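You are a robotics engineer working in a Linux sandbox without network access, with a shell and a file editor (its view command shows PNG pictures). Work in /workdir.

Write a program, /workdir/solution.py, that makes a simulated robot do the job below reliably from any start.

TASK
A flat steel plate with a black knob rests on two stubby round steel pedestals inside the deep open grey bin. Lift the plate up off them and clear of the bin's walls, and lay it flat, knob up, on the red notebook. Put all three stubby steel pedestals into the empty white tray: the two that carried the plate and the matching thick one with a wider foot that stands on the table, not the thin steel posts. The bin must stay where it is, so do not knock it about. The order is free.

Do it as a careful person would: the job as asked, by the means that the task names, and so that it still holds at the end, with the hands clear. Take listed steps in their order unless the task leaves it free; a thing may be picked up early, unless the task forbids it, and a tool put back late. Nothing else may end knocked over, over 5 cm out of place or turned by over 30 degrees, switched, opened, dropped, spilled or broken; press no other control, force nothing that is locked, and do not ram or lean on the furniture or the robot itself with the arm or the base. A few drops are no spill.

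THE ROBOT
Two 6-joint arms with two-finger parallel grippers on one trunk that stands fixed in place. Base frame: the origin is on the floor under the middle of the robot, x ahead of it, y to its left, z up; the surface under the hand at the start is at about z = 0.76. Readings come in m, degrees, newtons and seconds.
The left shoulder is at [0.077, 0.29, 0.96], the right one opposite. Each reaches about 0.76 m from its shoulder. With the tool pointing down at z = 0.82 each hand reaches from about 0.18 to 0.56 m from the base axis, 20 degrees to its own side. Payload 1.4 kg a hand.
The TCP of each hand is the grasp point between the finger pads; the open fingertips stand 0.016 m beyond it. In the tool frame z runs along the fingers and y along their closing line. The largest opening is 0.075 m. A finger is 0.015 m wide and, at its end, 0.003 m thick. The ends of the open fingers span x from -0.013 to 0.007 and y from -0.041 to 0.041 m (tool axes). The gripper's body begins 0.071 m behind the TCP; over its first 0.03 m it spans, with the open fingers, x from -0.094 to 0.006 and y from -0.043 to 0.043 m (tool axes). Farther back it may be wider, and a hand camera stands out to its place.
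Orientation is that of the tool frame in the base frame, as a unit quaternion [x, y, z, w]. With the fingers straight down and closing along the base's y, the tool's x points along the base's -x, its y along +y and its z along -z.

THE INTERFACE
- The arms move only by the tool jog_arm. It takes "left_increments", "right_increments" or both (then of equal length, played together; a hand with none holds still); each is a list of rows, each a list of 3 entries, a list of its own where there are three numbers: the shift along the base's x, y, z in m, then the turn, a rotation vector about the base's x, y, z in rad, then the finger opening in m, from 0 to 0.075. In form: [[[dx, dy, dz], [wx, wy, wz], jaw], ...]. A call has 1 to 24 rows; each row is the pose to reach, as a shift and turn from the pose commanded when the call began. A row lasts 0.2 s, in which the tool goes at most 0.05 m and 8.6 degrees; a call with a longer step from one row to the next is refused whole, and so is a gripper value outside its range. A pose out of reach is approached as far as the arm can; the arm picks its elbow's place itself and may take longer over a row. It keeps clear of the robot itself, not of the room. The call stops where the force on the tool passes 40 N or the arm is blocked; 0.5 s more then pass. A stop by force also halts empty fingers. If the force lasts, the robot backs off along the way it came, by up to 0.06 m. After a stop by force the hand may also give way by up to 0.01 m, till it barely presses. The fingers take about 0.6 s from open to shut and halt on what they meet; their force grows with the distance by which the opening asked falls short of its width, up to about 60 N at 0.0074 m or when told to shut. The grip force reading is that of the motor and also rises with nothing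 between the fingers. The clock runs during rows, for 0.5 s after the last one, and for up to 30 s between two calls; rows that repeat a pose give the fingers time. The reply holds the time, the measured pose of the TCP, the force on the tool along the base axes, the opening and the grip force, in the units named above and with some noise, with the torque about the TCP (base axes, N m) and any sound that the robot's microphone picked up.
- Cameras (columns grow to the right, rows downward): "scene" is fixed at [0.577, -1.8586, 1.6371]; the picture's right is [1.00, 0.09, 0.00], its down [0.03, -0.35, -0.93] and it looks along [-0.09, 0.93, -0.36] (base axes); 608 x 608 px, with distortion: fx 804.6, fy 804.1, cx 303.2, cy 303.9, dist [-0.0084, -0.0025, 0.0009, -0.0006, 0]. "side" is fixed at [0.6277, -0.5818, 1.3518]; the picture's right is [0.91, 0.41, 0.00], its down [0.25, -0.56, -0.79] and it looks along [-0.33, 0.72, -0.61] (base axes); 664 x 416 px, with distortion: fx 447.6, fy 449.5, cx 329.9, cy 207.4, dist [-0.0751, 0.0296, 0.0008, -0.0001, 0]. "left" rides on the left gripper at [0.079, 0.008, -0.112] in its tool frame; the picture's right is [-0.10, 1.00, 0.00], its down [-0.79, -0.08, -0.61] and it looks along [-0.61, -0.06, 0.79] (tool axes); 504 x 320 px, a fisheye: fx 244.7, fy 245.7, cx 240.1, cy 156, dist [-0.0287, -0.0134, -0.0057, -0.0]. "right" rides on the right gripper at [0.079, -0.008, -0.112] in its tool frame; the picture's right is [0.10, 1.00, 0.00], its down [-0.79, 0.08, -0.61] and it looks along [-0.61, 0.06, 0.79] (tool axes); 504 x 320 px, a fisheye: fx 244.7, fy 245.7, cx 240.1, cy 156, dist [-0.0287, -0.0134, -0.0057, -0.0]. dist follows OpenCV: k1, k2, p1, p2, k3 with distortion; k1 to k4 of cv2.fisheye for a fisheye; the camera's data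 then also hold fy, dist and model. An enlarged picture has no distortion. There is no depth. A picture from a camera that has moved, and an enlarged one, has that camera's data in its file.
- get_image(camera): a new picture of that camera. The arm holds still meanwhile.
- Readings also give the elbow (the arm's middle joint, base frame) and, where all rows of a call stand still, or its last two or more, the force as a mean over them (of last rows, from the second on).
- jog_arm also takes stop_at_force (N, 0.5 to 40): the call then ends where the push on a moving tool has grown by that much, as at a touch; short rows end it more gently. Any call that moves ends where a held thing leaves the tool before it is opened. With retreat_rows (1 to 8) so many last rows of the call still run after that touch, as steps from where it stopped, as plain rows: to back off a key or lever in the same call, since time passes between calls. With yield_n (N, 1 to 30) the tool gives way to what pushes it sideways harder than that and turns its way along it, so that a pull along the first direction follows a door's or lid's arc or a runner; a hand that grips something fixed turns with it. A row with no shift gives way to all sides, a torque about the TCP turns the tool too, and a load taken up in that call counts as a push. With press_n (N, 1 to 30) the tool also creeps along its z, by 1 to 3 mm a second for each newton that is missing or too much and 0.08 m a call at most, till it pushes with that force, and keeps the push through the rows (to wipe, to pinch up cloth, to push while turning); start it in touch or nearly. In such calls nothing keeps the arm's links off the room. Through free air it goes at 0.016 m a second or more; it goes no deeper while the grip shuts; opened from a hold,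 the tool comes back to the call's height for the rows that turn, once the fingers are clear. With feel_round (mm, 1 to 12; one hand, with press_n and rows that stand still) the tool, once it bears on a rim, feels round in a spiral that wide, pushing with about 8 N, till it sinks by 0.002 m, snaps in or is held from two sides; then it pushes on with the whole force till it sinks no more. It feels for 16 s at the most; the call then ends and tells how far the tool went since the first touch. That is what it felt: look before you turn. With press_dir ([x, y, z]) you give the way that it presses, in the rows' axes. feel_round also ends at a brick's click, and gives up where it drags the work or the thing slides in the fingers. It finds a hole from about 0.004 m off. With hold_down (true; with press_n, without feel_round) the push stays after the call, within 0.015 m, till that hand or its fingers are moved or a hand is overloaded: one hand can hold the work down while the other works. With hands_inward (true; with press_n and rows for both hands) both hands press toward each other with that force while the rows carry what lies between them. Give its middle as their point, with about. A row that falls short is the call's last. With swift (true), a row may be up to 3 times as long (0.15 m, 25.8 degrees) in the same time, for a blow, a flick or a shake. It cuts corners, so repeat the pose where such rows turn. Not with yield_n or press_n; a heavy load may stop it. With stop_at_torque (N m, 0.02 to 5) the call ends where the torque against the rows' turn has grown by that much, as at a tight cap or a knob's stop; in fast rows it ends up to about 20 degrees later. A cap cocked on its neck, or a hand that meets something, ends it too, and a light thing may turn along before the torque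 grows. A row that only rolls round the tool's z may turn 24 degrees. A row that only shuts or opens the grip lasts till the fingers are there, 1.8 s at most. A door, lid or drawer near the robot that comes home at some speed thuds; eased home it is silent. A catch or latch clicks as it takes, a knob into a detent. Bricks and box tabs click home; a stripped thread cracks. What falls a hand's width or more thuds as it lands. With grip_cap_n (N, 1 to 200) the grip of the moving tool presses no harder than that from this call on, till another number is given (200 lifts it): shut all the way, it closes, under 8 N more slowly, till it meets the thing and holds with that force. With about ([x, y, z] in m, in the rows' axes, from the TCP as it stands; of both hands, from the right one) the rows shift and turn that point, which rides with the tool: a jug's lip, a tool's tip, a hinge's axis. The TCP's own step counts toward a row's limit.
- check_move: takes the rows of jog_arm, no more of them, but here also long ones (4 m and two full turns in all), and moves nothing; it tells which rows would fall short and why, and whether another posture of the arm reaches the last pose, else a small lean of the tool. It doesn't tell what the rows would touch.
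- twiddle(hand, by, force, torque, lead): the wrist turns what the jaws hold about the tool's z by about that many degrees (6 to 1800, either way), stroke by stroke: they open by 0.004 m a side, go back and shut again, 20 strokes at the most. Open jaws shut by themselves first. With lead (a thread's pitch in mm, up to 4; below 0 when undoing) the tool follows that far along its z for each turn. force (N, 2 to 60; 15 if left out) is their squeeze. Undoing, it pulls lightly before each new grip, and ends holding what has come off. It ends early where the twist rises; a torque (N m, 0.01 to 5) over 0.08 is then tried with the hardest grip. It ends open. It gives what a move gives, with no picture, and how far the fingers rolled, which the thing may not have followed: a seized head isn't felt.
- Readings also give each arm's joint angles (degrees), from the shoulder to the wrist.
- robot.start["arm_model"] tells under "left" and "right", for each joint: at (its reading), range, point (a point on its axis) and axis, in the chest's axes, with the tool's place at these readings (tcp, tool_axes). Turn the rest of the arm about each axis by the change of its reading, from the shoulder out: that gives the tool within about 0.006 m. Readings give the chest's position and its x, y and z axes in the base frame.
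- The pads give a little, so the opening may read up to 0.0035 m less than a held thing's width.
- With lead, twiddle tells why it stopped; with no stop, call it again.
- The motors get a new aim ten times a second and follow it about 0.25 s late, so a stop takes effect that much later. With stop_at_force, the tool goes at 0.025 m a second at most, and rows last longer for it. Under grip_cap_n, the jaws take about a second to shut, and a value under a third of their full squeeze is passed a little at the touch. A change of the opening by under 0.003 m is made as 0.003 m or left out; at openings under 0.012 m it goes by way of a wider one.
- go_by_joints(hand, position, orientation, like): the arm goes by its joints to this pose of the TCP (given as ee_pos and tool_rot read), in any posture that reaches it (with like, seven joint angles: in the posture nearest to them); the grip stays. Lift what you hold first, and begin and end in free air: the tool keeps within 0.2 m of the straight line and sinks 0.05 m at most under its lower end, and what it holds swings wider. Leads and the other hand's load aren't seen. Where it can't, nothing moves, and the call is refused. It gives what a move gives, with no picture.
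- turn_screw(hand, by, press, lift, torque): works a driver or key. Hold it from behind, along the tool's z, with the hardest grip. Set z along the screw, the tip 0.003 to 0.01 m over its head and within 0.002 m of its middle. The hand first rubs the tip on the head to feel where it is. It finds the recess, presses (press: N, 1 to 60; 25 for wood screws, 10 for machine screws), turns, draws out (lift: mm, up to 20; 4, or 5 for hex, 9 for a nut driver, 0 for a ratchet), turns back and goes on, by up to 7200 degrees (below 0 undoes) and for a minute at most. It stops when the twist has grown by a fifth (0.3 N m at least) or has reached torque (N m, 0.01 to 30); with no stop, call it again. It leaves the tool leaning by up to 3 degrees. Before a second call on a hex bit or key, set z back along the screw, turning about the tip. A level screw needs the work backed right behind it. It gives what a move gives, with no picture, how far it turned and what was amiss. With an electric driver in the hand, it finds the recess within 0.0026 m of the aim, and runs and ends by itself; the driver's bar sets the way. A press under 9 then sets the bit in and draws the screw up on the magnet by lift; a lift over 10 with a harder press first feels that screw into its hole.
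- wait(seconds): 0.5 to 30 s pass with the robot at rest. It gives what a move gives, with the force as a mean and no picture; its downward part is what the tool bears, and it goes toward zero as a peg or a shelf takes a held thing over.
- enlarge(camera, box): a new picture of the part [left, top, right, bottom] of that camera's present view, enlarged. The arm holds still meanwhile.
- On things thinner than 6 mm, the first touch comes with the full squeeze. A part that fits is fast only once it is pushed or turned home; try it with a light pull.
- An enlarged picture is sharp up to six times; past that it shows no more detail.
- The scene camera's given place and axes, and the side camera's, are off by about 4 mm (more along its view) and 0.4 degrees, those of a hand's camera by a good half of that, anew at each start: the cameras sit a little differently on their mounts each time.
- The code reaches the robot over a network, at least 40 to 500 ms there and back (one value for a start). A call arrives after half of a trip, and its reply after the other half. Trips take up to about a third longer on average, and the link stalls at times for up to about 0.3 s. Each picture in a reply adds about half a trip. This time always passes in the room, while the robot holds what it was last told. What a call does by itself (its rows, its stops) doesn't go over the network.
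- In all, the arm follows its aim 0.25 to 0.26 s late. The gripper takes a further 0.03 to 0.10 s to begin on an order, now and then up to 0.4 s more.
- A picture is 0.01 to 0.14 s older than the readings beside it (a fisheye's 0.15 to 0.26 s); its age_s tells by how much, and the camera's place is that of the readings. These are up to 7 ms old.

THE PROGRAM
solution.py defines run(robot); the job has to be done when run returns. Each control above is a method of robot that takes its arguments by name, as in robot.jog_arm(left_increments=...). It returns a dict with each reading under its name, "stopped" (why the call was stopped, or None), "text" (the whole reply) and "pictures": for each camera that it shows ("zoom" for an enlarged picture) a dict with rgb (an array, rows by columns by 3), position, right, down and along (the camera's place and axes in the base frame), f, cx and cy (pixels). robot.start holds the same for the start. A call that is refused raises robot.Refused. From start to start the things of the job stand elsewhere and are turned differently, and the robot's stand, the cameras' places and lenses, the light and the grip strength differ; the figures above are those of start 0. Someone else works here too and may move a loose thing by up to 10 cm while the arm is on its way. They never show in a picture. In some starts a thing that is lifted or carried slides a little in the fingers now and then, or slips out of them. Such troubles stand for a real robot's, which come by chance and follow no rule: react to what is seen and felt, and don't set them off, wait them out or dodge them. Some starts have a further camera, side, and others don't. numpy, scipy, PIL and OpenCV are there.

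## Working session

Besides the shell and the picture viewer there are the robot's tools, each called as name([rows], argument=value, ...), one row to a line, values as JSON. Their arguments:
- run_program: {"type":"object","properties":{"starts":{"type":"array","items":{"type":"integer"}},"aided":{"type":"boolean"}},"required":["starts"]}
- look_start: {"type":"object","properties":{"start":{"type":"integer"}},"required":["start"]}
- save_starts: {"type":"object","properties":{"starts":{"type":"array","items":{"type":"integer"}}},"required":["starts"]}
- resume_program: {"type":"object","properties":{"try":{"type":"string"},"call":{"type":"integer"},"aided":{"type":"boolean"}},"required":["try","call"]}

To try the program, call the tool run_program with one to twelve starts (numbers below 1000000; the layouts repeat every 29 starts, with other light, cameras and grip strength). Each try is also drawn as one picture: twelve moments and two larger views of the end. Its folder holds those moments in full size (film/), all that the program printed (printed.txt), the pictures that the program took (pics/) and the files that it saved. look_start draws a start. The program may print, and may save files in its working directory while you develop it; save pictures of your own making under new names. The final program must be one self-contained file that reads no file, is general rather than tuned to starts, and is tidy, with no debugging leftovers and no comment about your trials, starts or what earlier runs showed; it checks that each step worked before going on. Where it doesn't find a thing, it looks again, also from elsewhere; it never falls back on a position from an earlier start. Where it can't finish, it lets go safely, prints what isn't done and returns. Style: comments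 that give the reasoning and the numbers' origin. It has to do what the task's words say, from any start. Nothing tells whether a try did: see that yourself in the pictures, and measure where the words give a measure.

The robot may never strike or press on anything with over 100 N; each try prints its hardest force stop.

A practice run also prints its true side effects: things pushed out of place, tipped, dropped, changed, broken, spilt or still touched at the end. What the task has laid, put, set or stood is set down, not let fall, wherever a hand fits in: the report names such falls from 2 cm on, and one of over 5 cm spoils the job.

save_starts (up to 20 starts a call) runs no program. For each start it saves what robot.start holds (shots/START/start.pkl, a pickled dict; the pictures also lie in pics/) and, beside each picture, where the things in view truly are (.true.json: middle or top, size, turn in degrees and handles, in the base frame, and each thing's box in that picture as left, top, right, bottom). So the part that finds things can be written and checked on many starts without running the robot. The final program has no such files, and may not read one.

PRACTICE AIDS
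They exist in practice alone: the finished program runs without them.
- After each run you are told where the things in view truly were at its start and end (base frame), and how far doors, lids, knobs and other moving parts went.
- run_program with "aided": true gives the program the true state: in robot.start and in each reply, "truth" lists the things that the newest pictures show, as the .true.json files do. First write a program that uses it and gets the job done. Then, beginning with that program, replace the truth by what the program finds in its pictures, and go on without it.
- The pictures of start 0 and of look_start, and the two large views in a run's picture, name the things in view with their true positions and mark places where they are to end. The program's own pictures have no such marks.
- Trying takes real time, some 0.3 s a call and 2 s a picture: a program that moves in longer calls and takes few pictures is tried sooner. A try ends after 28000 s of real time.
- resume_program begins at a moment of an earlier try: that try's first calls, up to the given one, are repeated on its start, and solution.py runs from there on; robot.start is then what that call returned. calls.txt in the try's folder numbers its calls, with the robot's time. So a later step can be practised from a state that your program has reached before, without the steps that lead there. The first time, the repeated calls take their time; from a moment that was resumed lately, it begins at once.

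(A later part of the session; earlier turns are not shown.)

```bash
cd /workdir; cat src/c_arm.py
```

```text
# ----------------------------------------------------------------------------- arms
class Chain:
    """Kinematics of one arm as its motors see it, from the robot's own description."""

    def __init__(self, start, side):
        model = start["arm_model"][side]
        real = np.linalg.norm(model["axis"], axis=1) > 0.5     # one listed joint is a dummy
        chest, origin = np.array(start["chest axes"]).T, np.array(start["chest position"])
        self.rest = np.radians(model["at"])[real]
        self.limits = np.radians(model["range"])[real]
        self.points = np.array(model["point"])[real] @ chest.T + origin
        self.axes = np.array(model["axis"])[real] @ chest.T
        self.axes /= np.linalg.norm(self.axes, axis=1, keepdims=True)
        self.tool = from_rotvec(rotvec(chest @ np.array(model["tool_axes"]).T))
        self.grip = chest @ model["tcp"] + origin + self.tool @ GRIP

    def forward(self, q):
        """Grip point, tool axes and the joints' points, for any array of joint angles."""
        rotation, shift, joints = np.eye(3), np.zeros(np.shape(q)[:-1] + (3,)), []
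        for k, (point, axis) in enumerate(zip(self.points, self.axes)):
            joints.append(apply(rotation, point) + shift)
            rotation = rotation @ turn(axis, q[..., k] - self.rest[k])
            shift = joints[-1] - apply(rotation, point)
        return apply(rotation, self.grip) + shift, rotation @ self.tool, np.stack(joints, -2)

    def inverse(self, grip, axes):
        """Joint angles (elbow up) and the stretch left in the arm, below 0 if out of reach.

        A vertical joint turns a plane with three parallel joints; the last two axes meet in
        that plane, at the wrist.  Points of the plane are complex numbers, outward + i up.
        """
        base, shoulder, elbow, knuckle, fifth, sixth = self.points
        swing, roll, across = self.axes[4], self.axes[5], self.axes[1]
        outward = np.cross(across, UP)
        wrist = sixth + roll * ((fifth - sixth) @ roll)

        def planar(point):
            return (point - base) @ outward + 1j * point[..., 2]

        def angle(a, b, axis):
            return np.arctan2(np.cross(a, b) @ axis, (a * b).sum(-1) - (a @ axis) * (b @ axis))

        goal = grip + apply(axes, self.tool.T @ (wrist - self.grip))
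        azimuth = angle(outward, goal - base, UP)
        back = turn(UP, -azimuth)
        rest = back @ axes @ self.tool.T                       # what joints 2 to 6 must turn
        pointing, upright = apply(rest, roll), np.cross(swing, across)
        upright *= np.sign(upright @ roll)
        q5 = (np.arcsin(np.clip(pointing @ across, -1, 1)) - np.arcsin(roll @ across)) \
            * np.sign(np.cross(swing, upright) @ across)
        pitch = angle(upright, pointing, across)
        q6 = angle(swing, apply(turn(swing, -q5) @ turn(across, -pitch) @ rest, swing), roll)
        upper, fore = planar(elbow) - planar(shoulder), planar(knuckle) - planar(elbow)
        span = (planar(apply(back, goal - base) + base) - planar(shoulder)
                - (planar(wrist) - planar(knuckle)) * np.exp(-1j * pitch))
        cosine = (abs(span) ** 2 + abs(upper) ** 2 - abs(fore) ** 2) / (2 * abs(span * upper))
        upper_now = abs(upper) * np.exp(1j * (np.angle(span) + np.arccos(np.clip(cosine, -1, 1))))
        q2, q23 = np.angle(upper / upper_now), np.angle(fore / (span - upper_now))
        change = np.stack([azimuth * self.axes[0, 2], q2, q23 - q2, pitch - q23, q5, q6], -1)
        return self.rest + change, abs(upper) + abs(fore) - abs(span)


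def hand_shape(jaw):
    """Balls (x, y, z, radius) that outline the hand, in tool axes from the grip point.

    Taken from pictures of the hand: a finger is a triangle that widens to x = -0.094 and
    thickens to 24 mm; behind it come the rail, the round motor and the camera's stalk.
    """
    balls = []
    for z in np.linspace(0.016, -0.064, 11):
        front = np.interp(-z, [-0.016, 0.008, 0.028, 0.04, 0.048], [-0.01, -0.026, -0.045, -0.064, -0.094])
        thick = np.interp(-z, [-0.016, 0.012, 0.05], [0.003, 0.007, 0.024])
        for x in np.linspace(front, 0.007, 2 + int((0.007 - front) / 0.014)):
            balls += [(x, side * (jaw / 2 + y), z, 0) for side in (-1, 1) for y in (0, thick)]
    balls += [(x, y, -0.08, 0.011) for x, y in grid(np.linspace(-0.086, -0.002, 7), spread(0.035, 0.014))
              if abs(y) > 0.03 or abs(x + 0.044) > 0.04]
    balls += [(-0.044, 0, z, 0.031) for z in np.linspace(-0.1, -0.2, 6)]
    balls += [(x, 0, -0.122, 0.01) for x in np.linspace(-0.01, 0.07, 9)]
    balls += [(0.086, y, -0.121, 0.016) for y in (-0.01, 0.01)]
    return np.array(balls) - np.r_[GRIP, 0]


class Arm:
    """One arm with its camera, calibrated against the bench's holes as it works.

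    The true hand is up to 8 degrees and 2 cm from where it is read.  Offsets of the six
    joints, a small motion of the base and a small turn of the camera explain that to about
    a millimetre; these 15 numbers are fitted anew after every picture.
    """

    # Expected sizes of the 15 errors: joints (largest in the wrist), base turn, base shift
    # (which also takes up where the grid of holes begins), camera turn.
    ERROR_SIZES = np.r_[[0.015] * 3, 0.05, 0.04, 0.06, [0.015] * 3, 0.025, 0.025, 0.012, [0.004] * 3]
    PIVOT = np.array([0.4, 0.0, TABLE])

    def __init__(self, robot, side):
        self.robot, self.side = robot, side
        self.chain = Chain(robot.start, side)
        # It waits beside its shoulder, clear of the other arm's work, and watches from there.
        outward = 1 if side == "left" else -1
        self.parking = np.array([0.26, 0.45 * outward, FREE_AIR + 0.03, -0.7 * outward, 0.5])
        self.errors = np.zeros(15)
        self.sightings = []                 # (joint angles, true grip point, true axes)
        self.reply = robot.start
        self.command = self.joints()        # the joint angles last asked for
        self.bias = 0                       # what is added to them against friction and sag
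        self.jaw = self.width()
        grip, axes, _ = self.chain.forward(self.command)
        view = View(robot.start["pictures"][side])
        self.given_mount = (view.place - grip) @ axes          # the camera in tool axes
        self.mount_axes = axes.T @ view.axes
        self.mount = self.given_mount

    # ---- readings and calibration
    def width(self):
        return self.reply[self.side + "_gripper_width"]

    def joints(self):
        axes = Rot.from_quat(self.reply[self.side + "_tool_rot"]).as_matrix()
        return self.chain.inverse(self.reply[self.side + "_ee_pos"] + axes @ GRIP, axes)[0]

    def true_tool(self, q, errors=None):
        errors = self.errors if errors is None else errors
        grip, axes, _ = self.chain.forward(q + errors[:6])
        base = from_rotvec(errors[6:9])
        return apply(base, grip - self.PIVOT) + self.PIVOT + errors[9:12], base @ axes

    def pose(self):
        """Where the hand truly is: (x, y, z, heading, tilt)."""
        grip, axes = self.true_tool(self.joints())
        heading = np.arctan2(-axes[0, 1], axes[1, 1])
        return np.r_[grip, heading, np.arctan2(-axes[2, 0], -axes[2, 2])]

    def solve(self, poses):
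        """Joint readings for true poses, and what is left of the reach and the joints' ranges."""
        back = from_rotvec(-self.errors[6:9])
        grip = apply(back, poses[..., :3] - self.errors[9:12] - self.PIVOT) + self.PIVOT
        q, stretch = self.chain.inverse(grip, back @ tool_axes(poses))
        q = q - self.errors[:6]
        play = np.minimum(q - self.chain.limits[:, 0], self.chain.limits[:, 1] - q).min(-1)
        # The readings must be within reach as well as the truth; 0.2 m is the hand's length.
        stretch = np.minimum(stretch, self.chain.inverse(*self.chain.forward(q)[:2])[1])
        return q, np.minimum(stretch, 0.2 * play)

    def calibrate(self):
        q, grips, axes = (np.array(column) for column in zip(*self.sightings))
        # The hand moves on from its newest sighting, so that one counts most.
        weight = np.r_[np.ones(len(q) - 1), 3.0][:, None]

        def misfit(errors):
            grip, tool = self.true_tool(q, errors)
            twist = rotvec(tool @ from_rotvec(errors[12:]) @ axes.transpose(0, 2, 1))
            # A picture gives the pose to about 1 mm and 0.003 rad.
            return np.r_[(weight * np.c_[(grip - grips) / 0.001, twist / 0.003]).ravel(),
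                         errors / self.ERROR_SIZES]

        self.errors = least_squares(misfit, self.errors, x_scale=self.ERROR_SIZES).x

    def fit_mount(self, views):
        """Find the camera's true place on the hand from the outlines of the wide open fingers.

        It is up to 7 mm from the given one, which would shift every grasp by as much.
        """
        outline, outward = [], []
        for side in (-1, 1):
            for z in np.linspace(0.012, -0.046, 16):           # the outer edge of the back
                thick = np.interp(-z, [-0.012, 0.012, 0.046], [0.0023, 0.0062, 0.0204])
                outline.append((0.007, side * (JAW_WIDE / 2 + thick), z))
                outward.append((0, side, 0.3))
            for z, x, y in np.linspace((0.012, -0.011, 0.0006), (-0.026, -0.043, 0.002), 12):
                outline.append((x, side * (JAW_WIDE / 2 + y), z))      # the inner sloping edge
                outward.append((0, -side, 0))
        outline, outward = np.array(outline) - GRIP, 0.0007 * np.array(outward)
        mount = self.given_mount
        for step in (0.001, 0.00025):
            mounts = mount + grid(*[spread(9 * step, step)] * 3)
            score = 0
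            for view in views:
                grey = cv2.GaussianBlur(view.grey, (0, 0), 1)
                outer, inner = (view.sample(grey, view.project(
                    (edge - mounts[:, None]) @ self.mount_axes @ view.axes.T + view.place))
                    for edge in (outline + outward, outline - outward))
                score = score + np.tanh((outer - inner) / 0.6).mean(1)     # fingers are dark
            mount = mounts[score.argmax()]
        self.sightings = [(q, grip - axes @ (mount - self.mount), axes)
                          for q, grip, axes in self.sightings]
        self.mount = mount
        self.calibrate()

    def renumber(self, offset, views):
        """Move this arm's world, and its views, by whole cells of the grid of holes."""
        offset = np.r_[offset, 0]
        self.sightings = [(q, grip + offset, axes) for q, grip, axes in self.sightings]
        self.errors[9:12] += offset
        for view in views:
            view.place, view.holes = view.place + offset, view.holes + offset[:2]

    def look(self, picture=None):
        """Take a picture, find its true pose and improve the calibration with it."""
        view = View(picture or self.robot.get_image(camera=self.side)["pictures"][self.side])
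        read_axes = view.axes @ self.mount_axes.T
        q = self.chain.inverse(view.place - read_axes @ self.given_mount, read_axes)[0]
        grip, axes = self.true_tool(q)
        axes = axes @ from_rotvec(self.errors[12:])
        view.place, view.axes = grip + axes @ self.mount, axes @ self.mount_axes
        self.mask_hand(view, grip, axes)
        doubt = (0.18, 0.07, 0.05, 0.03)[min(len(self.sightings), 3)]
        view.locked = view.lock(grip, doubt)
        if view.locked:
            axes = view.axes @ self.mount_axes.T
            print(f"   [{self.side} lock {len(view.holes)}]", (1e3 * (view.place - axes @ self.mount - grip)).round(1))  # DEV
            self.sightings.append((q, view.place - axes @ self.mount, axes))
            self.calibrate()
        return view

    def mask_hand(self, view, grip, axes):
        """Mark the parts of the picture that the fingers and their rail hide."""
        balls = hand_shape(self.width())
        fingers = balls[balls[:, 3] == 0, :3]
        rail = grid([-0.094, 0.006], spread(0.045, 0.015), [-0.06, -0.09]) - GRIP
        for part in (fingers[fingers[:, 1] > 0], fingers[fingers[:, 1] < 0], rail):
            pixels = view.project(grip + part @ axes.T)
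            cv2.fillConvexPoly(view.clear, cv2.convexHull(pixels[pixels[:, 0] > -999].astype(np.int32)), 0)
        view.clear = cv2.erode(view.clear, np.ones((9, 9)), borderValue=0)

    # ---- motion
    def play(self, angles, step=0.02, rest=1):
        """Command a list of joint angles, in rows of at most `step` metres and 0.1 rad."""
        rows = [self.command]
        for q in angles:
            grips, axes, _ = self.chain.forward(np.array([rows[-1], q]))
            length = max(np.linalg.norm(grips[1] - grips[0]) / step,
                         np.linalg.norm(rotvec(axes[1] @ axes[0].T)) / 0.1)
            rows += list(np.linspace(rows[-1], q, int(length + 0.95) + 1)[1:]) or [q]
        rows = rows[1:] + [rows[-1]] * rest                    # the arm trails by over a row
        for first in range(0, len(rows), 24):
            batch = np.array([self.command] + rows[first:first + 24])
            grips, axes, _ = self.chain.forward(batch)
            tcp = grips - axes @ GRIP
            increments = [[(p - tcp[0]).tolist(), rotvec(a @ axes[0].T).tolist(), self.jaw]
                          for p, a in zip(tcp[1:], axes[1:])]
            self.reply = self.robot.jog_arm(**{self.side + "_increments": increments})
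            if self.reply["stopped"]:
                self.command, self.bias = self.joints(), 0
                raise Trouble(f"the {self.side} arm {self.reply['stopped']}")
            self.command = batch[-1]

    def follow(self, poses, step=0.02, rest=1):
        """Go through true poses on straight lines, and make sure of having got there."""
        self.play(self.solve(densify(np.array(poses), step)[1:])[0] + self.bias, step, rest)
        # Friction and a load leave it up to 15 mm off; twice that, and it has met something.
        if np.linalg.norm(self.pose()[:3] - poses[-1][:3]) > 0.03:
            raise Trouble(f"the {self.side} arm is held back")

    def settle(self, pose, tolerance=0.001):
        """Friction leaves the hand some millimetres short: ask for what is missing again."""
        goal = self.solve(pose)[0]
        for _ in range(4):
            if np.linalg.norm(self.pose()[:3] - pose[:3]) < tolerance:
                break
            self.bias = self.command + 0.8 * (goal - self.joints()) - goal
            self.play([goal + self.bias], rest=0)

    def fly(self, *poses):
        """A quick move through free air."""
        self.bias = 0
        self.follow([self.pose(), *poses], 0.03, rest=2)

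    def set_jaw(self, opening):
        self.jaw = opening
        self.play([self.command], rest=2)


def densify(poses, step, turn_step=0.1):
    """Poses along a polyline, no more than a step apart in place and in angle."""
    change = np.diff(poses, axis=0)
    lengths = np.maximum(np.linalg.norm(change[:, :3], axis=1) / step,
                         np.linalg.norm(change[:, 3:], axis=1) / turn_step)
    along = np.r_[0, np.cumsum(lengths + 1e-9)]
    marks = np.linspace(0, along[-1], int(along[-1]) + 2)
    return np.stack([np.interp(marks, along, column) for column in poses.T], -1)
```

```bash
cd /workdir; cat src/d_find.py src/d_things.py
```

```text
# ------------------------------------------------------------------- finding things
# A shape is a list of outlines (height, points, directions of the edge's normal).
def line(start, end):
    points = np.linspace(start, end, 2 + int(np.linalg.norm(np.subtract(end, start)) / 0.001))
    return np.c_[points, np.full(len(points), np.arctan2(end[0] - start[0], start[1] - end[1]))]


def box(half, margin=0.0):
    """The four sides of a rectangle, the one at -y first."""
    corners = np.add(half, margin) * np.array([(-1, -1), (1, -1), (1, 1), (-1, 1), (-1, -1)])
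    return [line(a, b) for a, b in zip(corners, corners[1:])]


def ring(radius):
    points = circle(radius, 48)
    return [np.c_[points, np.arctan2(points[:, 1], points[:, 0])]]


def edge_map(views, channel, xs, ys, z, screens=()):
    """How clearly the views agree on an edge at each place of a level plane.

    Only edges that truly lie at that height fall on the same place in all views.  The
    result is complex with twice the normal's angle, so it doesn't matter which side of an
    edge is brighter (steel mirrors its surroundings), while disordered edges cancel out.
    """
    plane = grid(xs, ys, [z]).reshape(len(xs), len(ys), 3)
    total, weights = 0, 0
    for view in views:
        pixels = view.project(plane)
        slopes = view.sample(view.edges[channel], pixels)
        a, b = np.gradient(pixels, axis=(0, 1))
        normal = (a * slopes).sum(-1) + 1j * (b * slopes).sum(-1)
        # A view counts by its pixels to the square millimetre, and not where it is screened.
        detail = abs(a[..., 0] * b[..., 1] - a[..., 1] * b[..., 0]) * (0.001 / (xs[1] - xs[0])) ** 2
        weight = view.sample(view.clear, pixels) * np.minimum(detail, 1)
        for screen in screens:
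            if screen[:, 2].max() > z + 0.001:
                screen = np.c_[screen[:, :2], np.clip(screen[:, 2], z, view.place[2] - 0.01)] - view.place
                shadow = view.place[:2] + screen[:, :2] * (z - view.place[2]) / screen[:, 2:]
                cells = (shadow - (xs[0], ys[0])) / (xs[1] - xs[0])
                cv2.fillConvexPoly(weight, cv2.convexHull(np.round(cells[:, ::-1]).astype(np.int32)), 0)
        total = total + weight * np.linalg.norm(slopes, axis=-1) * (normal / (abs(normal) + 1e-9)) ** 2
        weights = weights + weight
    return (total / (weights + 0.15)).astype(np.complex64)


def as_channels(values):
    return np.dstack([values.real, values.imag]).astype(np.float32)


def match(views, shape, channel, middle, half, yaws, res, screens):
    """Frames within `half` of a middle, each with its best yaw, and the shape's scores there."""
    size = int(max(np.hypot(*outline[:, :2].T).max() for _, outline in shape) / res) + 2
    xs, ys = (c + res * np.arange(-int(h / res) - size, int(h / res) + size + 1) for c, h in zip(middle, half))
    scores = 0
    for z, outline in shape:
        edges = as_channels(edge_map(views, channel, xs, ys, z, screens))
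        layer = []
        for yaw in yaws:
            cells = np.round(to_world(np.array([0, 0, yaw]), outline) / res).astype(int) + size
            stencil = np.zeros((2 * size + 1,) * 2, np.complex64)
            np.add.at(stencil, tuple(cells.T), np.exp(2j * (outline[:, 2] + yaw)))
            layer.append(cv2.matchTemplate(edges, as_channels(stencil), cv2.TM_CCORR))
        scores = scores + np.array(layer)
    frames = np.c_[grid(xs[size:-size], ys[size:-size]), yaws[scores.argmax(0)].ravel()]
    return frames, scores.max(0).ravel() / sum(len(outline) for _, outline in shape)


def search(views, shape, middle, half, yaws, count=1, channel="grey", screens=()):
    """The best few (score, frame) of a shape, found on a 2 mm raster and refined to 0.6 mm."""
    frames, scores = match(views, shape, channel, middle[:2], half, yaws, 0.002, screens)
    found = []
    for _ in range(count):
        frame = frames[scores.argmax()]
        scores[np.linalg.norm(frames[:, :2] - frame[:2], axis=1) < 0.02] = -1
        near_yaws = frame[2] + spread(0.04 if len(yaws) > 1 else 0, 0.008)
        near, fine = match(views, shape, channel, frame[:2], (0.004, 0.004), near_yaws, 0.0006, screens)
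        found.append((fine.max(), near[fine.argmax()]))
    return sorted(found, key=lambda item: -item[0])


def layers(*pairs):
    return [(z, np.concatenate(lines)) for z, lines in pairs]


def bin_shape():
    # Both edges of the rim on its three high sides, and of the low wall's top.
    outer, inner = box(BIN_HALF, 0.002), box(BIN_HALF, -0.0025)
    return layers((BIN_RIM, outer[1:] + inner[1:]), (BIN_LOW_WALL, outer[:1] + inner[:1]))


def tray_shape():
    return layers((TRAY_RIM, box(TRAY_HALF)))


def book_shape():
    return layers((BOOK_TOP, box(BOOK_HALF)))


def plate_shape(z):
    return layers((z + PLATE_THICK, box(PLATE_HALF)), (z + KNOB_TOP, 4 * ring(KNOB_R)))


def pedestal_shape(z):
    # The top with the screw in its middle, the shaft half way up, and the foot.
    return layers((z + POST_H, ring(POST_R) + ring(0.003)), (z + POST_H / 2, ring(POST_R)),
                  (z + FOOT_H, ring(FOOT_R)))


def bin_screens(frame):
    """The bin's four walls as point sets that block a view."""
    corners = to_world(frame, [side[0] for side in box(BIN_HALF)])
    tops = (BIN_LOW_WALL, BIN_RIM, BIN_RIM, BIN_RIM)
    return [np.array([(*corners[k - 3 * end], z) for end in (0, 1) for z in (TABLE, top)])
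            for k, top in enumerate(tops)]


def grid_offset(views, others):
    """The whole cells by which two arms' views disagree; holes alone can't tell them."""
    xs, ys = np.arange(0.25, 0.75, PITCH / 10), np.arange(-0.3, 0.5, PITCH / 10)
    scores = 0
    for channel in ("grey", "red"):                            # the tray and the notebook
        ours, theirs = (as_channels(edge_map(group, channel, xs, ys, TRAY_RIM - 0.003))
                        for group in (views, others))
        scores = scores + cv2.matchTemplate(ours, theirs[30:-30, 30:-30], cv2.TM_CCORR)[::10, ::10]
    print("offset scores", np.sort(scores.ravel())[::-1][:4].round())  # DEV
    return PITCH * (np.array(np.unravel_index(scores.argmax(), scores.shape)) - 3)


# --------------------------------------------------------------------------- things
class Thing:
    """Something to be carried: its frame (x, y, yaw) and the height of its underside."""

    def __init__(self, frame, z):
        self.frame, self.z = np.array(frame, float), z

    def place(self):
        return np.r_[self.frame[:2], self.z]

    def underside(self, frame, z):
        """Points on the underside, which is the part that could catch on something."""
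        return np.c_[to_world(frame, self.BASE), np.full(len(self.BASE), z)]

    def as_load(self, pose):
        return (self.underside(self.frame, self.z) - pose[:3]) @ tool_axes(pose)


class Plate(Thing):
    NAME, WIDTH = "plate", 2 * KNOB_R
    GRIP_HEIGHT = KNOB_TOP - 0.006      # on the knob's head, the finger ends just off the plate
    BASE = grid(spread(PLATE_HALF[0], 0.01), spread(PLATE_HALF[1], 0.01))

    def blocks(self):
        return [block(self.frame, (0, 0), PLATE_HALF, self.z + PLATE_THICK - 0.005),
                block(self.frame, (0, 0), (0, 0), self.z + KNOB_TOP, KNOB_R)]

    def shape(self):
        return plate_shape(self.z)


class Pedestal(Thing):
    NAME, WIDTH = "pedestal", 2 * POST_R
    GRIP_HEIGHT = POST_H - 0.010        # well above its centre of mass, so it hangs upright
    BASE = circle(FOOT_R, 24)

    def blocks(self):
        return [block(self.frame, (0, 0), (0, 0), self.z + POST_H, (POST_R + FOOT_R) / 2)]

    def shape(self):
        return pedestal_shape(self.z)


def inside(frame, half, points):
    return (abs(to_frame(frame, points)) < half).all(-1)


class Scene:
    """Where everything is, as last seen."""

    MIDDLE, HALF = (0.48, 0.07), (0.22, 0.38)                  # the bench within the arms' reach
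    HALF_TURN = np.radians(np.arange(0, 180, 3))

    def __init__(self):
        self.bin = self.tray = self.book = self.plate = None
        self.pedestals = []

    def things(self):
        return [thing for thing in (self.plate, *self.pedestals) if thing]

    def in_bin(self, point):
        return inside(self.bin, BIN_HALF, point)

    def in_tray(self, point):
        return inside(self.tray, TRAY_HALF, point)

    def on_book(self, point):
        return inside(self.book, BOOK_HALF, point)

    def far_edge(self):
        """Beyond this x the bench holds other people's gear.

        A hand or the plate sticks out 0.1 m from the grip point, and no more is needed.
        """
        return max(self.bin[0], self.tray[0], self.book[0]) + 0.12

    def find(self, views, name, shape, yaws, least, channel="grey"):
        screens = () if name == "bin" else bin_screens(self.bin)
        (score, frame), = search(views, shape, self.MIDDLE, self.HALF, yaws, 1, channel, screens)
        print("  ", name, round(float(score), 2), frame.round(4))  # DEV
        if score < least:
            raise Trouble(f"the {name} isn't in sight")
        return frame

    def update(self, views):
        if self.bin is None:
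            self.bin = self.find(views, "bin", bin_shape(), np.r_[self.HALF_TURN, self.HALF_TURN - np.pi], 0.2)
        self.book = self.find(views, "notebook", book_shape(), self.HALF_TURN, 0.15, "red")
        self.plate = self.find_plate(views)
        covered = self.tray is not None and inside(self.plate.frame, PLATE_HALF, self.tray)
        if not covered:
            self.tray = self.find(views, "tray", tray_shape(), self.HALF_TURN, 0.25)
        self.pedestals = self.find_pedestals(views)

    def find_plate(self, views):
        """The plate is on its pedestals, or else on the tray's rim or the notebook."""
        screens, on_pedestals = bin_screens(self.bin), BIN_FLOOR + POST_H
        found = [(*search(views, plate_shape(z), middle, half, self.HALF_TURN, screens=screens)[0], z)
                 for z, middle, half in ((on_pedestals, self.bin, (0.04, 0.04)),
                                         (BOOK_TOP + 0.002, self.MIDDLE, self.HALF))]
        print("   plate", [(round(float(s), 2), f.round(4)) for s, f, _ in found])  # DEV
        score, frame, z = max(found, key=lambda item: item[0])
        if score < 0.3:
            raise Trouble("the plate isn't in sight")
        if z != on_pedestals:
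            z = TRAY_RIM if self.in_tray(frame) else BOOK_TOP if self.on_book(frame) else TABLE
        return Plate(frame, z)

    def find_pedestals(self, views):
        pedestals = []
        for score, frame in search(views, pedestal_shape(TABLE + 0.002), self.MIDDLE, self.HALF,
                                   np.zeros(1), 8, screens=bin_screens(self.bin)):
            # The knob has much the same size and height, and so has some of the other gear.
            if inside(self.plate.frame, PLATE_HALF, frame) or frame[0] > self.far_edge() - 0.02:
                continue
            print("   pedestal", round(float(score), 2), frame.round(4)[:2])  # DEV
            if score > 0.17:
                z = BIN_FLOOR if self.in_bin(frame) else TRAY_FLOOR if self.in_tray(frame) else TABLE
                pedestals.append(Pedestal(frame, z))
        return pedestals[:1 if self.in_bin(self.plate.frame) else 3]
```

```bash
cd /workdir; cat src/e_plan.py src/f_job.py src/z_dev_log.py src/z_dev_run.py
```

```text
# ------------------------------------------------------------------------- planning
# A block is an upright obstacle: x, y, yaw, half length, half width, rounding, height of top.
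def block(frame, middle, half, top, rounding=0.0):
    return (*to_world(frame, middle), frame[2], *half, rounding, top)


def wall_blocks(frame, half, thick, top, front):
    x, y = half
    return [block(frame, (-x, 0), (thick, y), top), block(frame, (x, 0), (thick, y), top),
            block(frame, (0, y), (x, thick), top), block(frame, (0, -y), (x, thick), front)]


def bin_blocks(frame):
    """The walls, with the ledge inside the back one and the lips beside the low one."""
    x, y = BIN_HALF
    return (wall_blocks(frame, BIN_HALF, 0.0025, BIN_RIM, BIN_LOW_WALL)
            + [block(frame, (0, y - 0.004), (x, 0.005), BIN_RIM)]
            + [block(frame, (side * (x - 0.005), -y), (0.007, 0.0025), BIN_RIM) for side in (-1, 1)])


def scene_blocks(scene, carried=None):
    """All that a hand must keep clear of, except the thing that it carries.

    Flat tops are entered 5 mm too low, since the finger ends work that close above them.
    """
    blocks = [(0.5, 0, 0, 1, 1, 0, TABLE - 0.005),
              (scene.far_edge() + 0.2, 0, 0, 0.2, 1, 0, TABLE + 0.2),      # as high as a bottle
              (0, 0, 0, 0.18, 0.5, 0, 0.91),                   # the beam that carries the arms
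              block(scene.book, (0, 0), BOOK_HALF, BOOK_TOP - 0.005)]
    blocks += bin_blocks(scene.bin) + wall_blocks(scene.tray, TRAY_HALF, 0.002, TRAY_RIM, TRAY_RIM)
    for thing in scene.things():
        if thing is not carried:
            blocks += thing.blocks()
    return blocks


def crowding(blocks, points, radii=0.0):
    """Risk that a set of balls touches a block: 1 at a touch, falling by e every 4 mm.

    That is about the error of a position here, from the pictures and friction together.
    """
    x, y, z = np.moveaxis(points, -1, 0).astype(np.float32)
    radii, total = np.float32(radii), 0
    for bx, by, yaw, half_x, half_y, rounding, top in np.array(blocks, np.float32):
        u = np.maximum(abs((x - bx) * np.cos(yaw) + (y - by) * np.sin(yaw)) - half_x, 0)
        v = np.maximum(abs((y - by) * np.cos(yaw) - (x - bx) * np.sin(yaw)) - half_y, 0)
        side, above = np.maximum(np.sqrt(u * u + v * v) - rounding, 0), np.maximum(z - top, 0)
        gap = np.sqrt(side * side + above * above) - radii
        total = total + np.exp(-gap.min(-1) / 0.004)
    return total


def higher_than(height, blocks):
    """What is no higher than a load's underside is its support, not an obstacle."""
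    return [b for b in blocks if b[6] > height + 0.002]


def strain(play):
    """Risk of a pose near the end of the reach, where a stretched arm follows badly."""
    return np.exp(np.minimum((0.002 - play) / 0.006, 5))


class Router:
    """Rates poses and finds ways for one hand, with or without a load, among blocks."""

    def __init__(self, arm, blocks, jaw, load=None):
        other_hand = (arm.parking[0] - 0.04, -arm.parking[1], 0, 0, 0, 0.13, 2.0)
        self.arm, self.blocks, self.hand, self.load = arm, [*blocks, other_hand], hand_shape(jaw), load

    def risk(self, poses, support=0.0):
        q, play = self.arm.solve(poses)
        total = strain(play)
        ok = total < 3                                         # the others need no closer look
        axes, grips = tool_axes(poses[ok]).transpose(0, 2, 1), poses[ok][:, None, :3]
        # Balls of 5 cm cover the two wrist motors and the lower forearm.
        grip, _, joints = self.arm.chain.forward(q[ok])
        forearm = np.linspace(joints[:, 3], joints[:, 2], 6, axis=1)[:, :3]
        links = np.concatenate([joints[:, 4:5], forearm], 1) - grip[:, None]
        points = np.concatenate([self.hand[:, :3] @ axes, links], 1) + grips
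        total[ok] += crowding(self.blocks, points, np.r_[self.hand[:, 3], [0.05] * 4])
        if self.load is not None:
            total[ok] += crowding(higher_than(support, self.blocks), self.load @ axes + grips)
        return total

    def escape(self, pose):
        """Poses up from one into free air, a centimetre apart, and their risks.

        The first two centimetres go straight up.  Then each step may also shift and turn a
        little, to stay between the walls and within the reach, which shrinks with height.
        """
        moves = np.array([(x, y, 0.01, heading, 0) for heading in (0, -0.05, 0.05)
                          for x, y in [(0, 0), *circle(0.003, 8), *circle(0.007, 8)]])
        detour = 3 * np.hypot(moves[:, 0], moves[:, 1]) + 0.2 * abs(moves[:, 3])
        support = 0 if self.load is None else pose[2] + (self.load @ tool_axes(pose)[2]).min()
        poses, risks = [pose], [0.0]
        while poses[-1][2] < FREE_AIR:
            choice = poses[-1] + moves[:1 if len(poses) < 3 else None]
            risk = self.risk(choice, support)
            best = np.argmin(risk + detour[:len(risk)])
            poses.append(choice[best])
            risks.append(risk[best])
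        return np.array(poses), np.maximum.accumulate(risks)

    def route(self, start, goal):
        """The risk of the best way, and its three legs: up, across and down."""
        (up, up_risk), (down, down_risk) = self.escape(start), self.escape(goal)
        best = (np.inf,)
        for height in np.arange(max(start[2], goal[2]) + 0.02, FREE_AIR + 0.1, 0.01)[:20]:
            i, j = (min(np.searchsorted(leg[:, 2], height), len(leg) - 1) for leg in (up, down))
            across = densify(np.array([up[i], down[j]]), 0.008, 0.06)
            # On the move the hand may sag by a centimetre.
            risk = max(up_risk[i], down_risk[j], self.risk(across).max(),
                       self.risk(raised(across, -0.012)).max())
            cost = risk + 0.1 * self.risk(raised(across, -0.025)).max().clip(0, 1) + 0.5 * height
            if cost < best[0]:
                best = (cost, risk, (up[:i + 1], across, down[j::-1]))
        return best[1:]


def choose_carry(arm, scene, thing, spots, liking):
    """The best way for this arm to carry a thing to one of the spots (x, y, z of underside).

    `liking(frame)` is the cost of leaving it in that frame.  The tilt stays the same from
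    the pick to the place, so the thing stays upright.  Gives (cost, risk, pick, place).
    """
    tilts, headings = np.radians(np.arange(-20, 50, 4)), np.radians(np.arange(-120, 121, 5))
    rest = scene_blocks(scene, thing)
    taking, leaving = Router(arm, rest, JAW_OPEN), Router(arm, rest, JAW_LOOSE)

    def hand_costs(place, router=leaving):
        grip = place + thing.GRIP_HEIGHT * UP
        poses = grid(*grip[:, None], headings, tilts)
        # It must be possible to lift there as well: over the rim, if it is in the bin.
        lift = BIN_RIM + 0.02 - place[2] if scene.in_bin(place) else 0.03
        risk = router.risk(poses) + 0.4 * np.tanh(strain(arm.solve(raised(poses, lift))[1]))
        outward = np.arctan2(*(grip - arm.chain.points[0])[1::-1])
        comfort = 0.2 * poses[:, 4] ** 2 + 0.02 * (poses[:, 3] - outward) ** 2
        return (risk + comfort).reshape(len(headings), -1), poses.reshape(len(headings), -1, 5)

    pick_costs, picks = hand_costs(thing.place(), taking)
    if pick_costs.min() > 3:
        return np.inf, np.inf, None, None
    place_costs, places = (np.array(part) for part in zip(*map(hand_costs, spots)))
    turns = np.r_[headings[0] - headings[:0:-1], headings - headings[0]]
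    load_costs = np.zeros((len(spots), len(turns)))
    for s, spot in enumerate(spots):
        frames = grid(*spot[:2, None], thing.frame[2] + turns)
        undersides = np.array([thing.underside(frame, spot[2]) for frame in frames])
        load_costs[s] = crowding(higher_than(spot[2], rest), undersides) + list(map(liking, frames))
    index = np.arange(len(headings))
    # Axes of the table: spot, heading at the pick, heading at the place, tilt.
    costs = (pick_costs[None, :, None] + place_costs[:, None]
             + load_costs[:, index - index[:, None] + index[-1], None])
    best = (np.inf, np.inf, None, None)
    for t in np.argsort(costs.min((0, 1, 2)))[:6]:
        s, a, b = np.unravel_index(costs[..., t].argmin(), costs.shape[:3])
        if costs[s, a, b, t] < min(best[0], 3):
            pick, place = picks[a, t], places[s, b, t]
            loaded = Router(arm, rest, 2 * POST_R, thing.as_load(pick))
            risk = max(loaded.route(pick, place)[0], taking.risk(pick[None])[0], leaving.risk(place[None])[0],
                       crowding(higher_than(spots[s][2], rest), place[:3] + loaded.load @ tool_axes(place).T))
            best = min(best, (costs[s, a, b, t] + risk, risk, pick, place), key=lambda c: c[0])
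    return best


# -------------------------------------------------------------------------- the job
def viewpoint(arm, target, heading):
    """A pose in free air, facing about that way, from which the hand's camera sees a target."""
    headings, tilts = grid(heading + spread(1.0, 0.1), spread(0.35, 0.035) + 0.35).T
    camera = apply(tool_axes(np.c_[np.zeros((len(tilts), 3)), headings, tilts]), arm.mount)
    # The fingers leave the picture free from 2 to 33 degrees ahead of their own direction.
    ahead = (FREE_AIR + camera[:, 2] - target[2]) * np.tan(tilts + 0.36)
    places = target[:2] - camera[:, :2] - ahead[:, None] * np.c_[np.cos(headings), np.sin(headings)]
    poses = np.c_[places, np.full(len(tilts), FREE_AIR), headings, tilts]
    cost = (abs(headings - heading) + tilts + strain(arm.solve(poses)[1] - 0.01)
            + 50 * np.maximum(0.28 - poses[:, 0], 0))          # nearer is the robot's own beam
    return poses[cost.argmin()]


class Job:
    def __init__(self, robot):
        self.left, self.right = Arm(robot, "left"), Arm(robot, "right")
        self.scene = Scene()
        self.last = self.right              # the arm that may still be over the middle
        self.bench = set()                  # the holes seen so far, in cells

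    # ---- looking
    def tour(self, arm, swing):
        """Pictures of one arm's side of the bench; it ends out of the other arm's way."""
        scene = self.scene
        middle, bin_, book = (np.array(usual if frame is None else frame[:2]) for frame, usual in (
            (scene.tray, (0.5, 0.05)), (scene.bin, (0.5, -0.15)), (scene.book, (0.47, 0.28))))
        middle = middle - (0.04, 0)                            # with the bench in front of it
        if arm is self.right:
            targets = [(middle, 0.15), (bin_, 0.7), (bin_, 1.45)]
        else:
            targets = [(middle, -0.3), (middle, -1.2), (book, -0.3)]
        views = []
        arm.jaw = JAW_WIDE
        for place, heading in targets:
            height = BIN_LOW_WALL if place is bin_ else TRAY_RIM
            arm.fly(viewpoint(arm, np.r_[place, height], heading + swing))
            views.append(arm.look())
        arm.fly(arm.parking)
        return [view for view in views if view.locked]

    def prepare(self):
        """Calibrate both arms and bring them into one frame; gives their pictures."""
        for arm in (self.left, self.right):
            arm.fly(raised(arm.pose(), max(arm.parking[2] - arm.pose()[2], 0)), arm.parking)
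        views = {}
        for arm in (self.right, self.left):
            first = arm.look()
            views[arm] = [first] * first.locked + self.tour(arm, 0)
            arm.fit_mount(views[arm])
        self.left.renumber(grid_offset(views[self.right], views[self.left]), views[self.left])
        return views[self.right] + views[self.left]

    def survey(self, swing):
        other = self.left if self.last is self.right else self.right
        return self.tour(self.last, swing) + self.tour(other, swing)

    # ---- deciding
    def plate_is_done(self):
        scene = self.scene
        return scene.plate.z == BOOK_TOP and inside(scene.book, (0.03, 0.03), scene.plate.frame)

    def undone(self):
        scene = self.scene
        placed = sum(scene.in_tray(p.frame) for p in scene.pedestals)
        return ([] if self.plate_is_done() else ["the plate is not on the notebook"]) + (
            [] if placed == 3 else [f"{3 - placed} of the pedestals are not in the tray"])

    def errands(self):
        """What could be carried next, best first, as (thing, spots, liking)."""
        scene = self.scene

        def spots(frame, xs, ys, z):
            places = to_world(frame, grid(xs, ys))
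            return np.c_[places, np.full(len(places), z)]

        if not self.plate_is_done():
            yield (scene.plate, spots(scene.book, [0], [0], BOOK_TOP),
                   lambda frame: 3 * wrap(frame[2] - scene.book[2], np.pi) ** 2)
            # Neither arm may reach both the bin and the notebook.  The empty tray, between
            # them, is the one free place large enough to change hands.
            if scene.plate.z != TRAY_RIM:
                shifts = spread(0.03, 0.015)
                yield scene.plate, spots(scene.tray, shifts, shifts, TRAY_RIM), self.wobble
            return
        # The back of the bin allows the least tilt, so the least reach: it has first choice.
        waiting = sorted((p for p in scene.pedestals if not scene.in_tray(p.frame)),
                         key=lambda p: -to_frame(scene.bin, p.frame)[1] if scene.in_bin(p.frame) else 1)
        for pedestal in waiting:
            # Three rows 44 mm apart leave room for the fingers between any two pedestals.
            yield pedestal, spots(scene.tray, spread(0.044, 0.044), spread(0.02, 0.01), TRAY_FLOOR), lambda _: 0
        for pedestal in waiting:
            if scene.in_bin(pedestal.frame):
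                yield pedestal, self.relay_spots(), lambda _: 0

    def wobble(self, frame):
        """Cost of resting the plate on the tray's rim, from how well its middle is supported."""
        rim = to_world(self.scene.tray, np.concatenate(box(TRAY_HALF))[::4])
        under = rim[inside(frame, np.subtract(PLATE_HALF, 0.006), rim)]    # 6 mm for errors
        if len(under) < 3:
            return 9
        margin = cv2.pointPolygonTest(cv2.convexHull(under.astype(np.float32)), tuple(frame[:2]), True)
        return np.exp(min((0.012 - margin) / 0.008, 3))

    def relay_spots(self):
        """Bare places near the tray: holes whose neighbours were all seen as well."""
        around = list(itertools.product((-1, 0, 1), repeat=2))
        places = PITCH * np.array([(i, j) for i, j in self.bench
                                   if all((i + a, j + b) in self.bench for a, b in around)]).reshape(-1, 2)
        places = places[np.linalg.norm(places - self.scene.tray[:2] + (0.08, 0), axis=1).argsort()[:16]]
        return np.c_[places, np.full(len(places), TABLE)]

    def choose(self):
        """The first errand that is easy for an arm, or else the least risky one."""
        choices = []
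        for thing, spots, liking in self.errands():
            for arm in (self.left, self.right):
                choices.append((*choose_carry(arm, self.scene, thing, spots, liking), arm, thing))
            best = min(choices, key=lambda choice: choice[0])
            print("   choice", thing.NAME, [(round(float(c[0]), 2), round(float(c[1]), 2)) for c in choices[-2:]])  # DEV
            if best[0] < 0.7 and best[1] < 0.25:                 # over 5.5 mm of room everywhere
                break
        if not choices or best[1] > 0.6:
            raise Trouble("there is no safe way to go on")
        return best[2:]

    # ---- carrying
    def pick_up(self, arm, thing, pick):
        """Go to a thing, look at it once more and grip it.  Gives the pose of the grip."""
        _, (up, across, down) = Router(arm, scene_blocks(self.scene), JAW_OPEN).route(arm.pose(), pick)
        hover = max(len(down) - 7, 0)
        arm.jaw = JAW_OPEN
        arm.fly(*up[1:], *across)
        arm.follow(down[:hover + 1], rest=2)
        view = arm.look()
        (score, frame), = search([view], thing.shape(), thing.frame, (0.012, 0.012), thing.frame[2:],
                                 screens=bin_screens(self.scene.bin))
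        print("   hover", round(float(score), 2), (1e3 * (frame - thing.frame)[:2]).round(1), view.locked)  # DEV
        if score < 0.15:
            raise Trouble(f"the {thing.NAME} is no longer there")
        down = down + np.r_[frame[:2] - thing.frame[:2], 0, 0, 0]
        thing.frame = frame
        arm.follow(down[hover:-3], 0.01)
        arm.settle(down[-4])                                   # the last pose above the thing
        arm.follow(down[-4:], 0.01)
        arm.settle(down[-1])
        arm.set_jaw(0)
        print("   grip", arm.width(), arm.reply[arm.side + "_grasp_force"], (1e3 * (arm.pose() - down[-1])).round(1))  # DEV
        if not thing.WIDTH - 0.006 < arm.width() < thing.WIDTH + 0.003:
            raise Trouble(f"the fingers missed the {thing.NAME}")
        return down[-1]

    def set_down(self, arm, place):
        """Lower the load until the hand stops following, and let go."""
        arm.settle(raised(place, 0.018), 0.002)
        heights = []
        for depth in np.arange(0.015, -0.03, -0.003):
            arm.play([arm.solve(raised(place, depth))[0] + arm.bias], rest=0)
            heights.append(arm.pose()[2] - place[2])
            print(f"     down {depth * 1e3:.0f}", (1e3 * (arm.pose() - place)).round(1), arm.reply[arm.side + "_ft_force"])  # DEV
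            if len(heights) > 3 and heights[-4] - heights[-1] < 0.002:
                break
        if not -0.015 < heights[-1] < 0.015:
            raise Trouble("the load finds no support at the right height")
        arm.play([arm.solve(raised(place, depth + 0.006))[0] + arm.bias], rest=0)
        print("     eased", (1e3 * (arm.pose() - place)).round(1), arm.reply[arm.side + "_ft_force"])  # DEV
        arm.set_jaw(JAW_LOOSE)
        print("     open", (1e3 * (arm.pose() - place)).round(1), arm.reply[arm.side + "_ft_force"], arm.width())  # DEV

    def deliver(self, arm, router, start, place):
        _, (up, across, down) = router.route(start, place)
        arm.follow(up, 0.01)
        print("   lifted", arm.width(), (1e3 * (arm.pose() - up[-1])).round(1))  # DEV
        arm.settle(up[-1], 0.005)                              # takes out the sag under the load
        arm.follow(across)
        print("   across", arm.width(), (1e3 * (arm.pose() - across[-1])).round(1))  # DEV
        arm.follow(down[:-2] if len(down) > 3 else down[:2], 0.015)
        self.set_down(arm, place)

    def carry(self, pick, place, arm, thing):
        print(f"{arm.robot.now:.0f}s CARRY", arm.side, thing.NAME, (pick * [1, 1, 1, 57.3, 57.3]).round(3), (place * [1, 1, 1, 57.3, 57.3]).round(3))  # DEV
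        self.last = arm
        pick = self.pick_up(arm, thing, pick)
        router = Router(arm, scene_blocks(self.scene, thing), thing.WIDTH, thing.as_load(pick))
        try:
            self.deliver(arm, router, pick, place)
        except Trouble as trouble:
            if arm.jaw > 0 or arm.width() < 0.01:
                raise
            print("Putting it back, as", trouble)
            place = pick
            self.deliver(arm, router, arm.pose(), place)
        thing.frame, thing.z = np.r_[place[:2], thing.frame[2] + place[3] - pick[3]], place[2] - thing.GRIP_HEIGHT

    def withdraw(self, arm):
        if arm.jaw < JAW_LOOSE:
            arm.set_jaw(JAW_LOOSE)
        arm.bias = arm.command - arm.joints()                  # start from just where it is
        arm.follow(Router(arm, scene_blocks(self.scene), arm.jaw).escape(arm.pose())[0], 0.015)

    def run(self):
        views = self.prepare()
        failures = 0
        for attempt in range(10):
            self.bench |= {tuple(cell) for view in views for cell in np.round(view.holes / PITCH).astype(int)}
            swing = 0
            try:
                self.scene.update(views)
                if not self.undone():
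                    print("Done.")
                    return
                self.carry(*self.choose())
            except Trouble as trouble:
                print(f"{self.left.robot.now:.0f}s", "Trouble:", trouble)
                swing = (0.25, -0.25)[attempt % 2]
                failures += 1
                if failures > 2:
                    return
            if self.last.pose()[2] < FREE_AIR - 0.015:
                self.withdraw(self.last)
            views = self.survey(swing)


# ---- development only
import pickle, time
class Logged:
    def __init__(self, robot):
        self._r = robot; self.start = robot.start; self.Refused = robot.Refused
        self.log = [("start", {}, robot.start)]; self.now = 0
    def __getattr__(self, name):
        f = getattr(self._r, name)
        def call(**kw):
            o = f(**kw); self.log.append((name, kw, o)); self.now = o.get("time_s", self.now); return o
        return call
    def save(self):
        for _, _, o in self.log:
            o.pop("text", None)
            for p in o.get("pictures", {}).values():
                p["png"] = cv2.imencode(".png", p.pop("rgb"))[1]
        pickle.dump(self.log, open("log.pkl", "wb"))

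def run(robot):
    np.set_printoptions(suppress=True, linewidth=200)
    robot = Logged(robot)
    import builtins
    notes = open("notes.txt", "w")
    def say(*a):
        builtins.print(*a, file=notes, flush=True)
        if not str(a[0]).startswith((" ", "offset")) and "CARRY" not in str(a[0]):
            builtins.print(*a)
    run.__globals__["print"] = say
    try:
        Job(robot).run()
    finally:
        robot.save()
```

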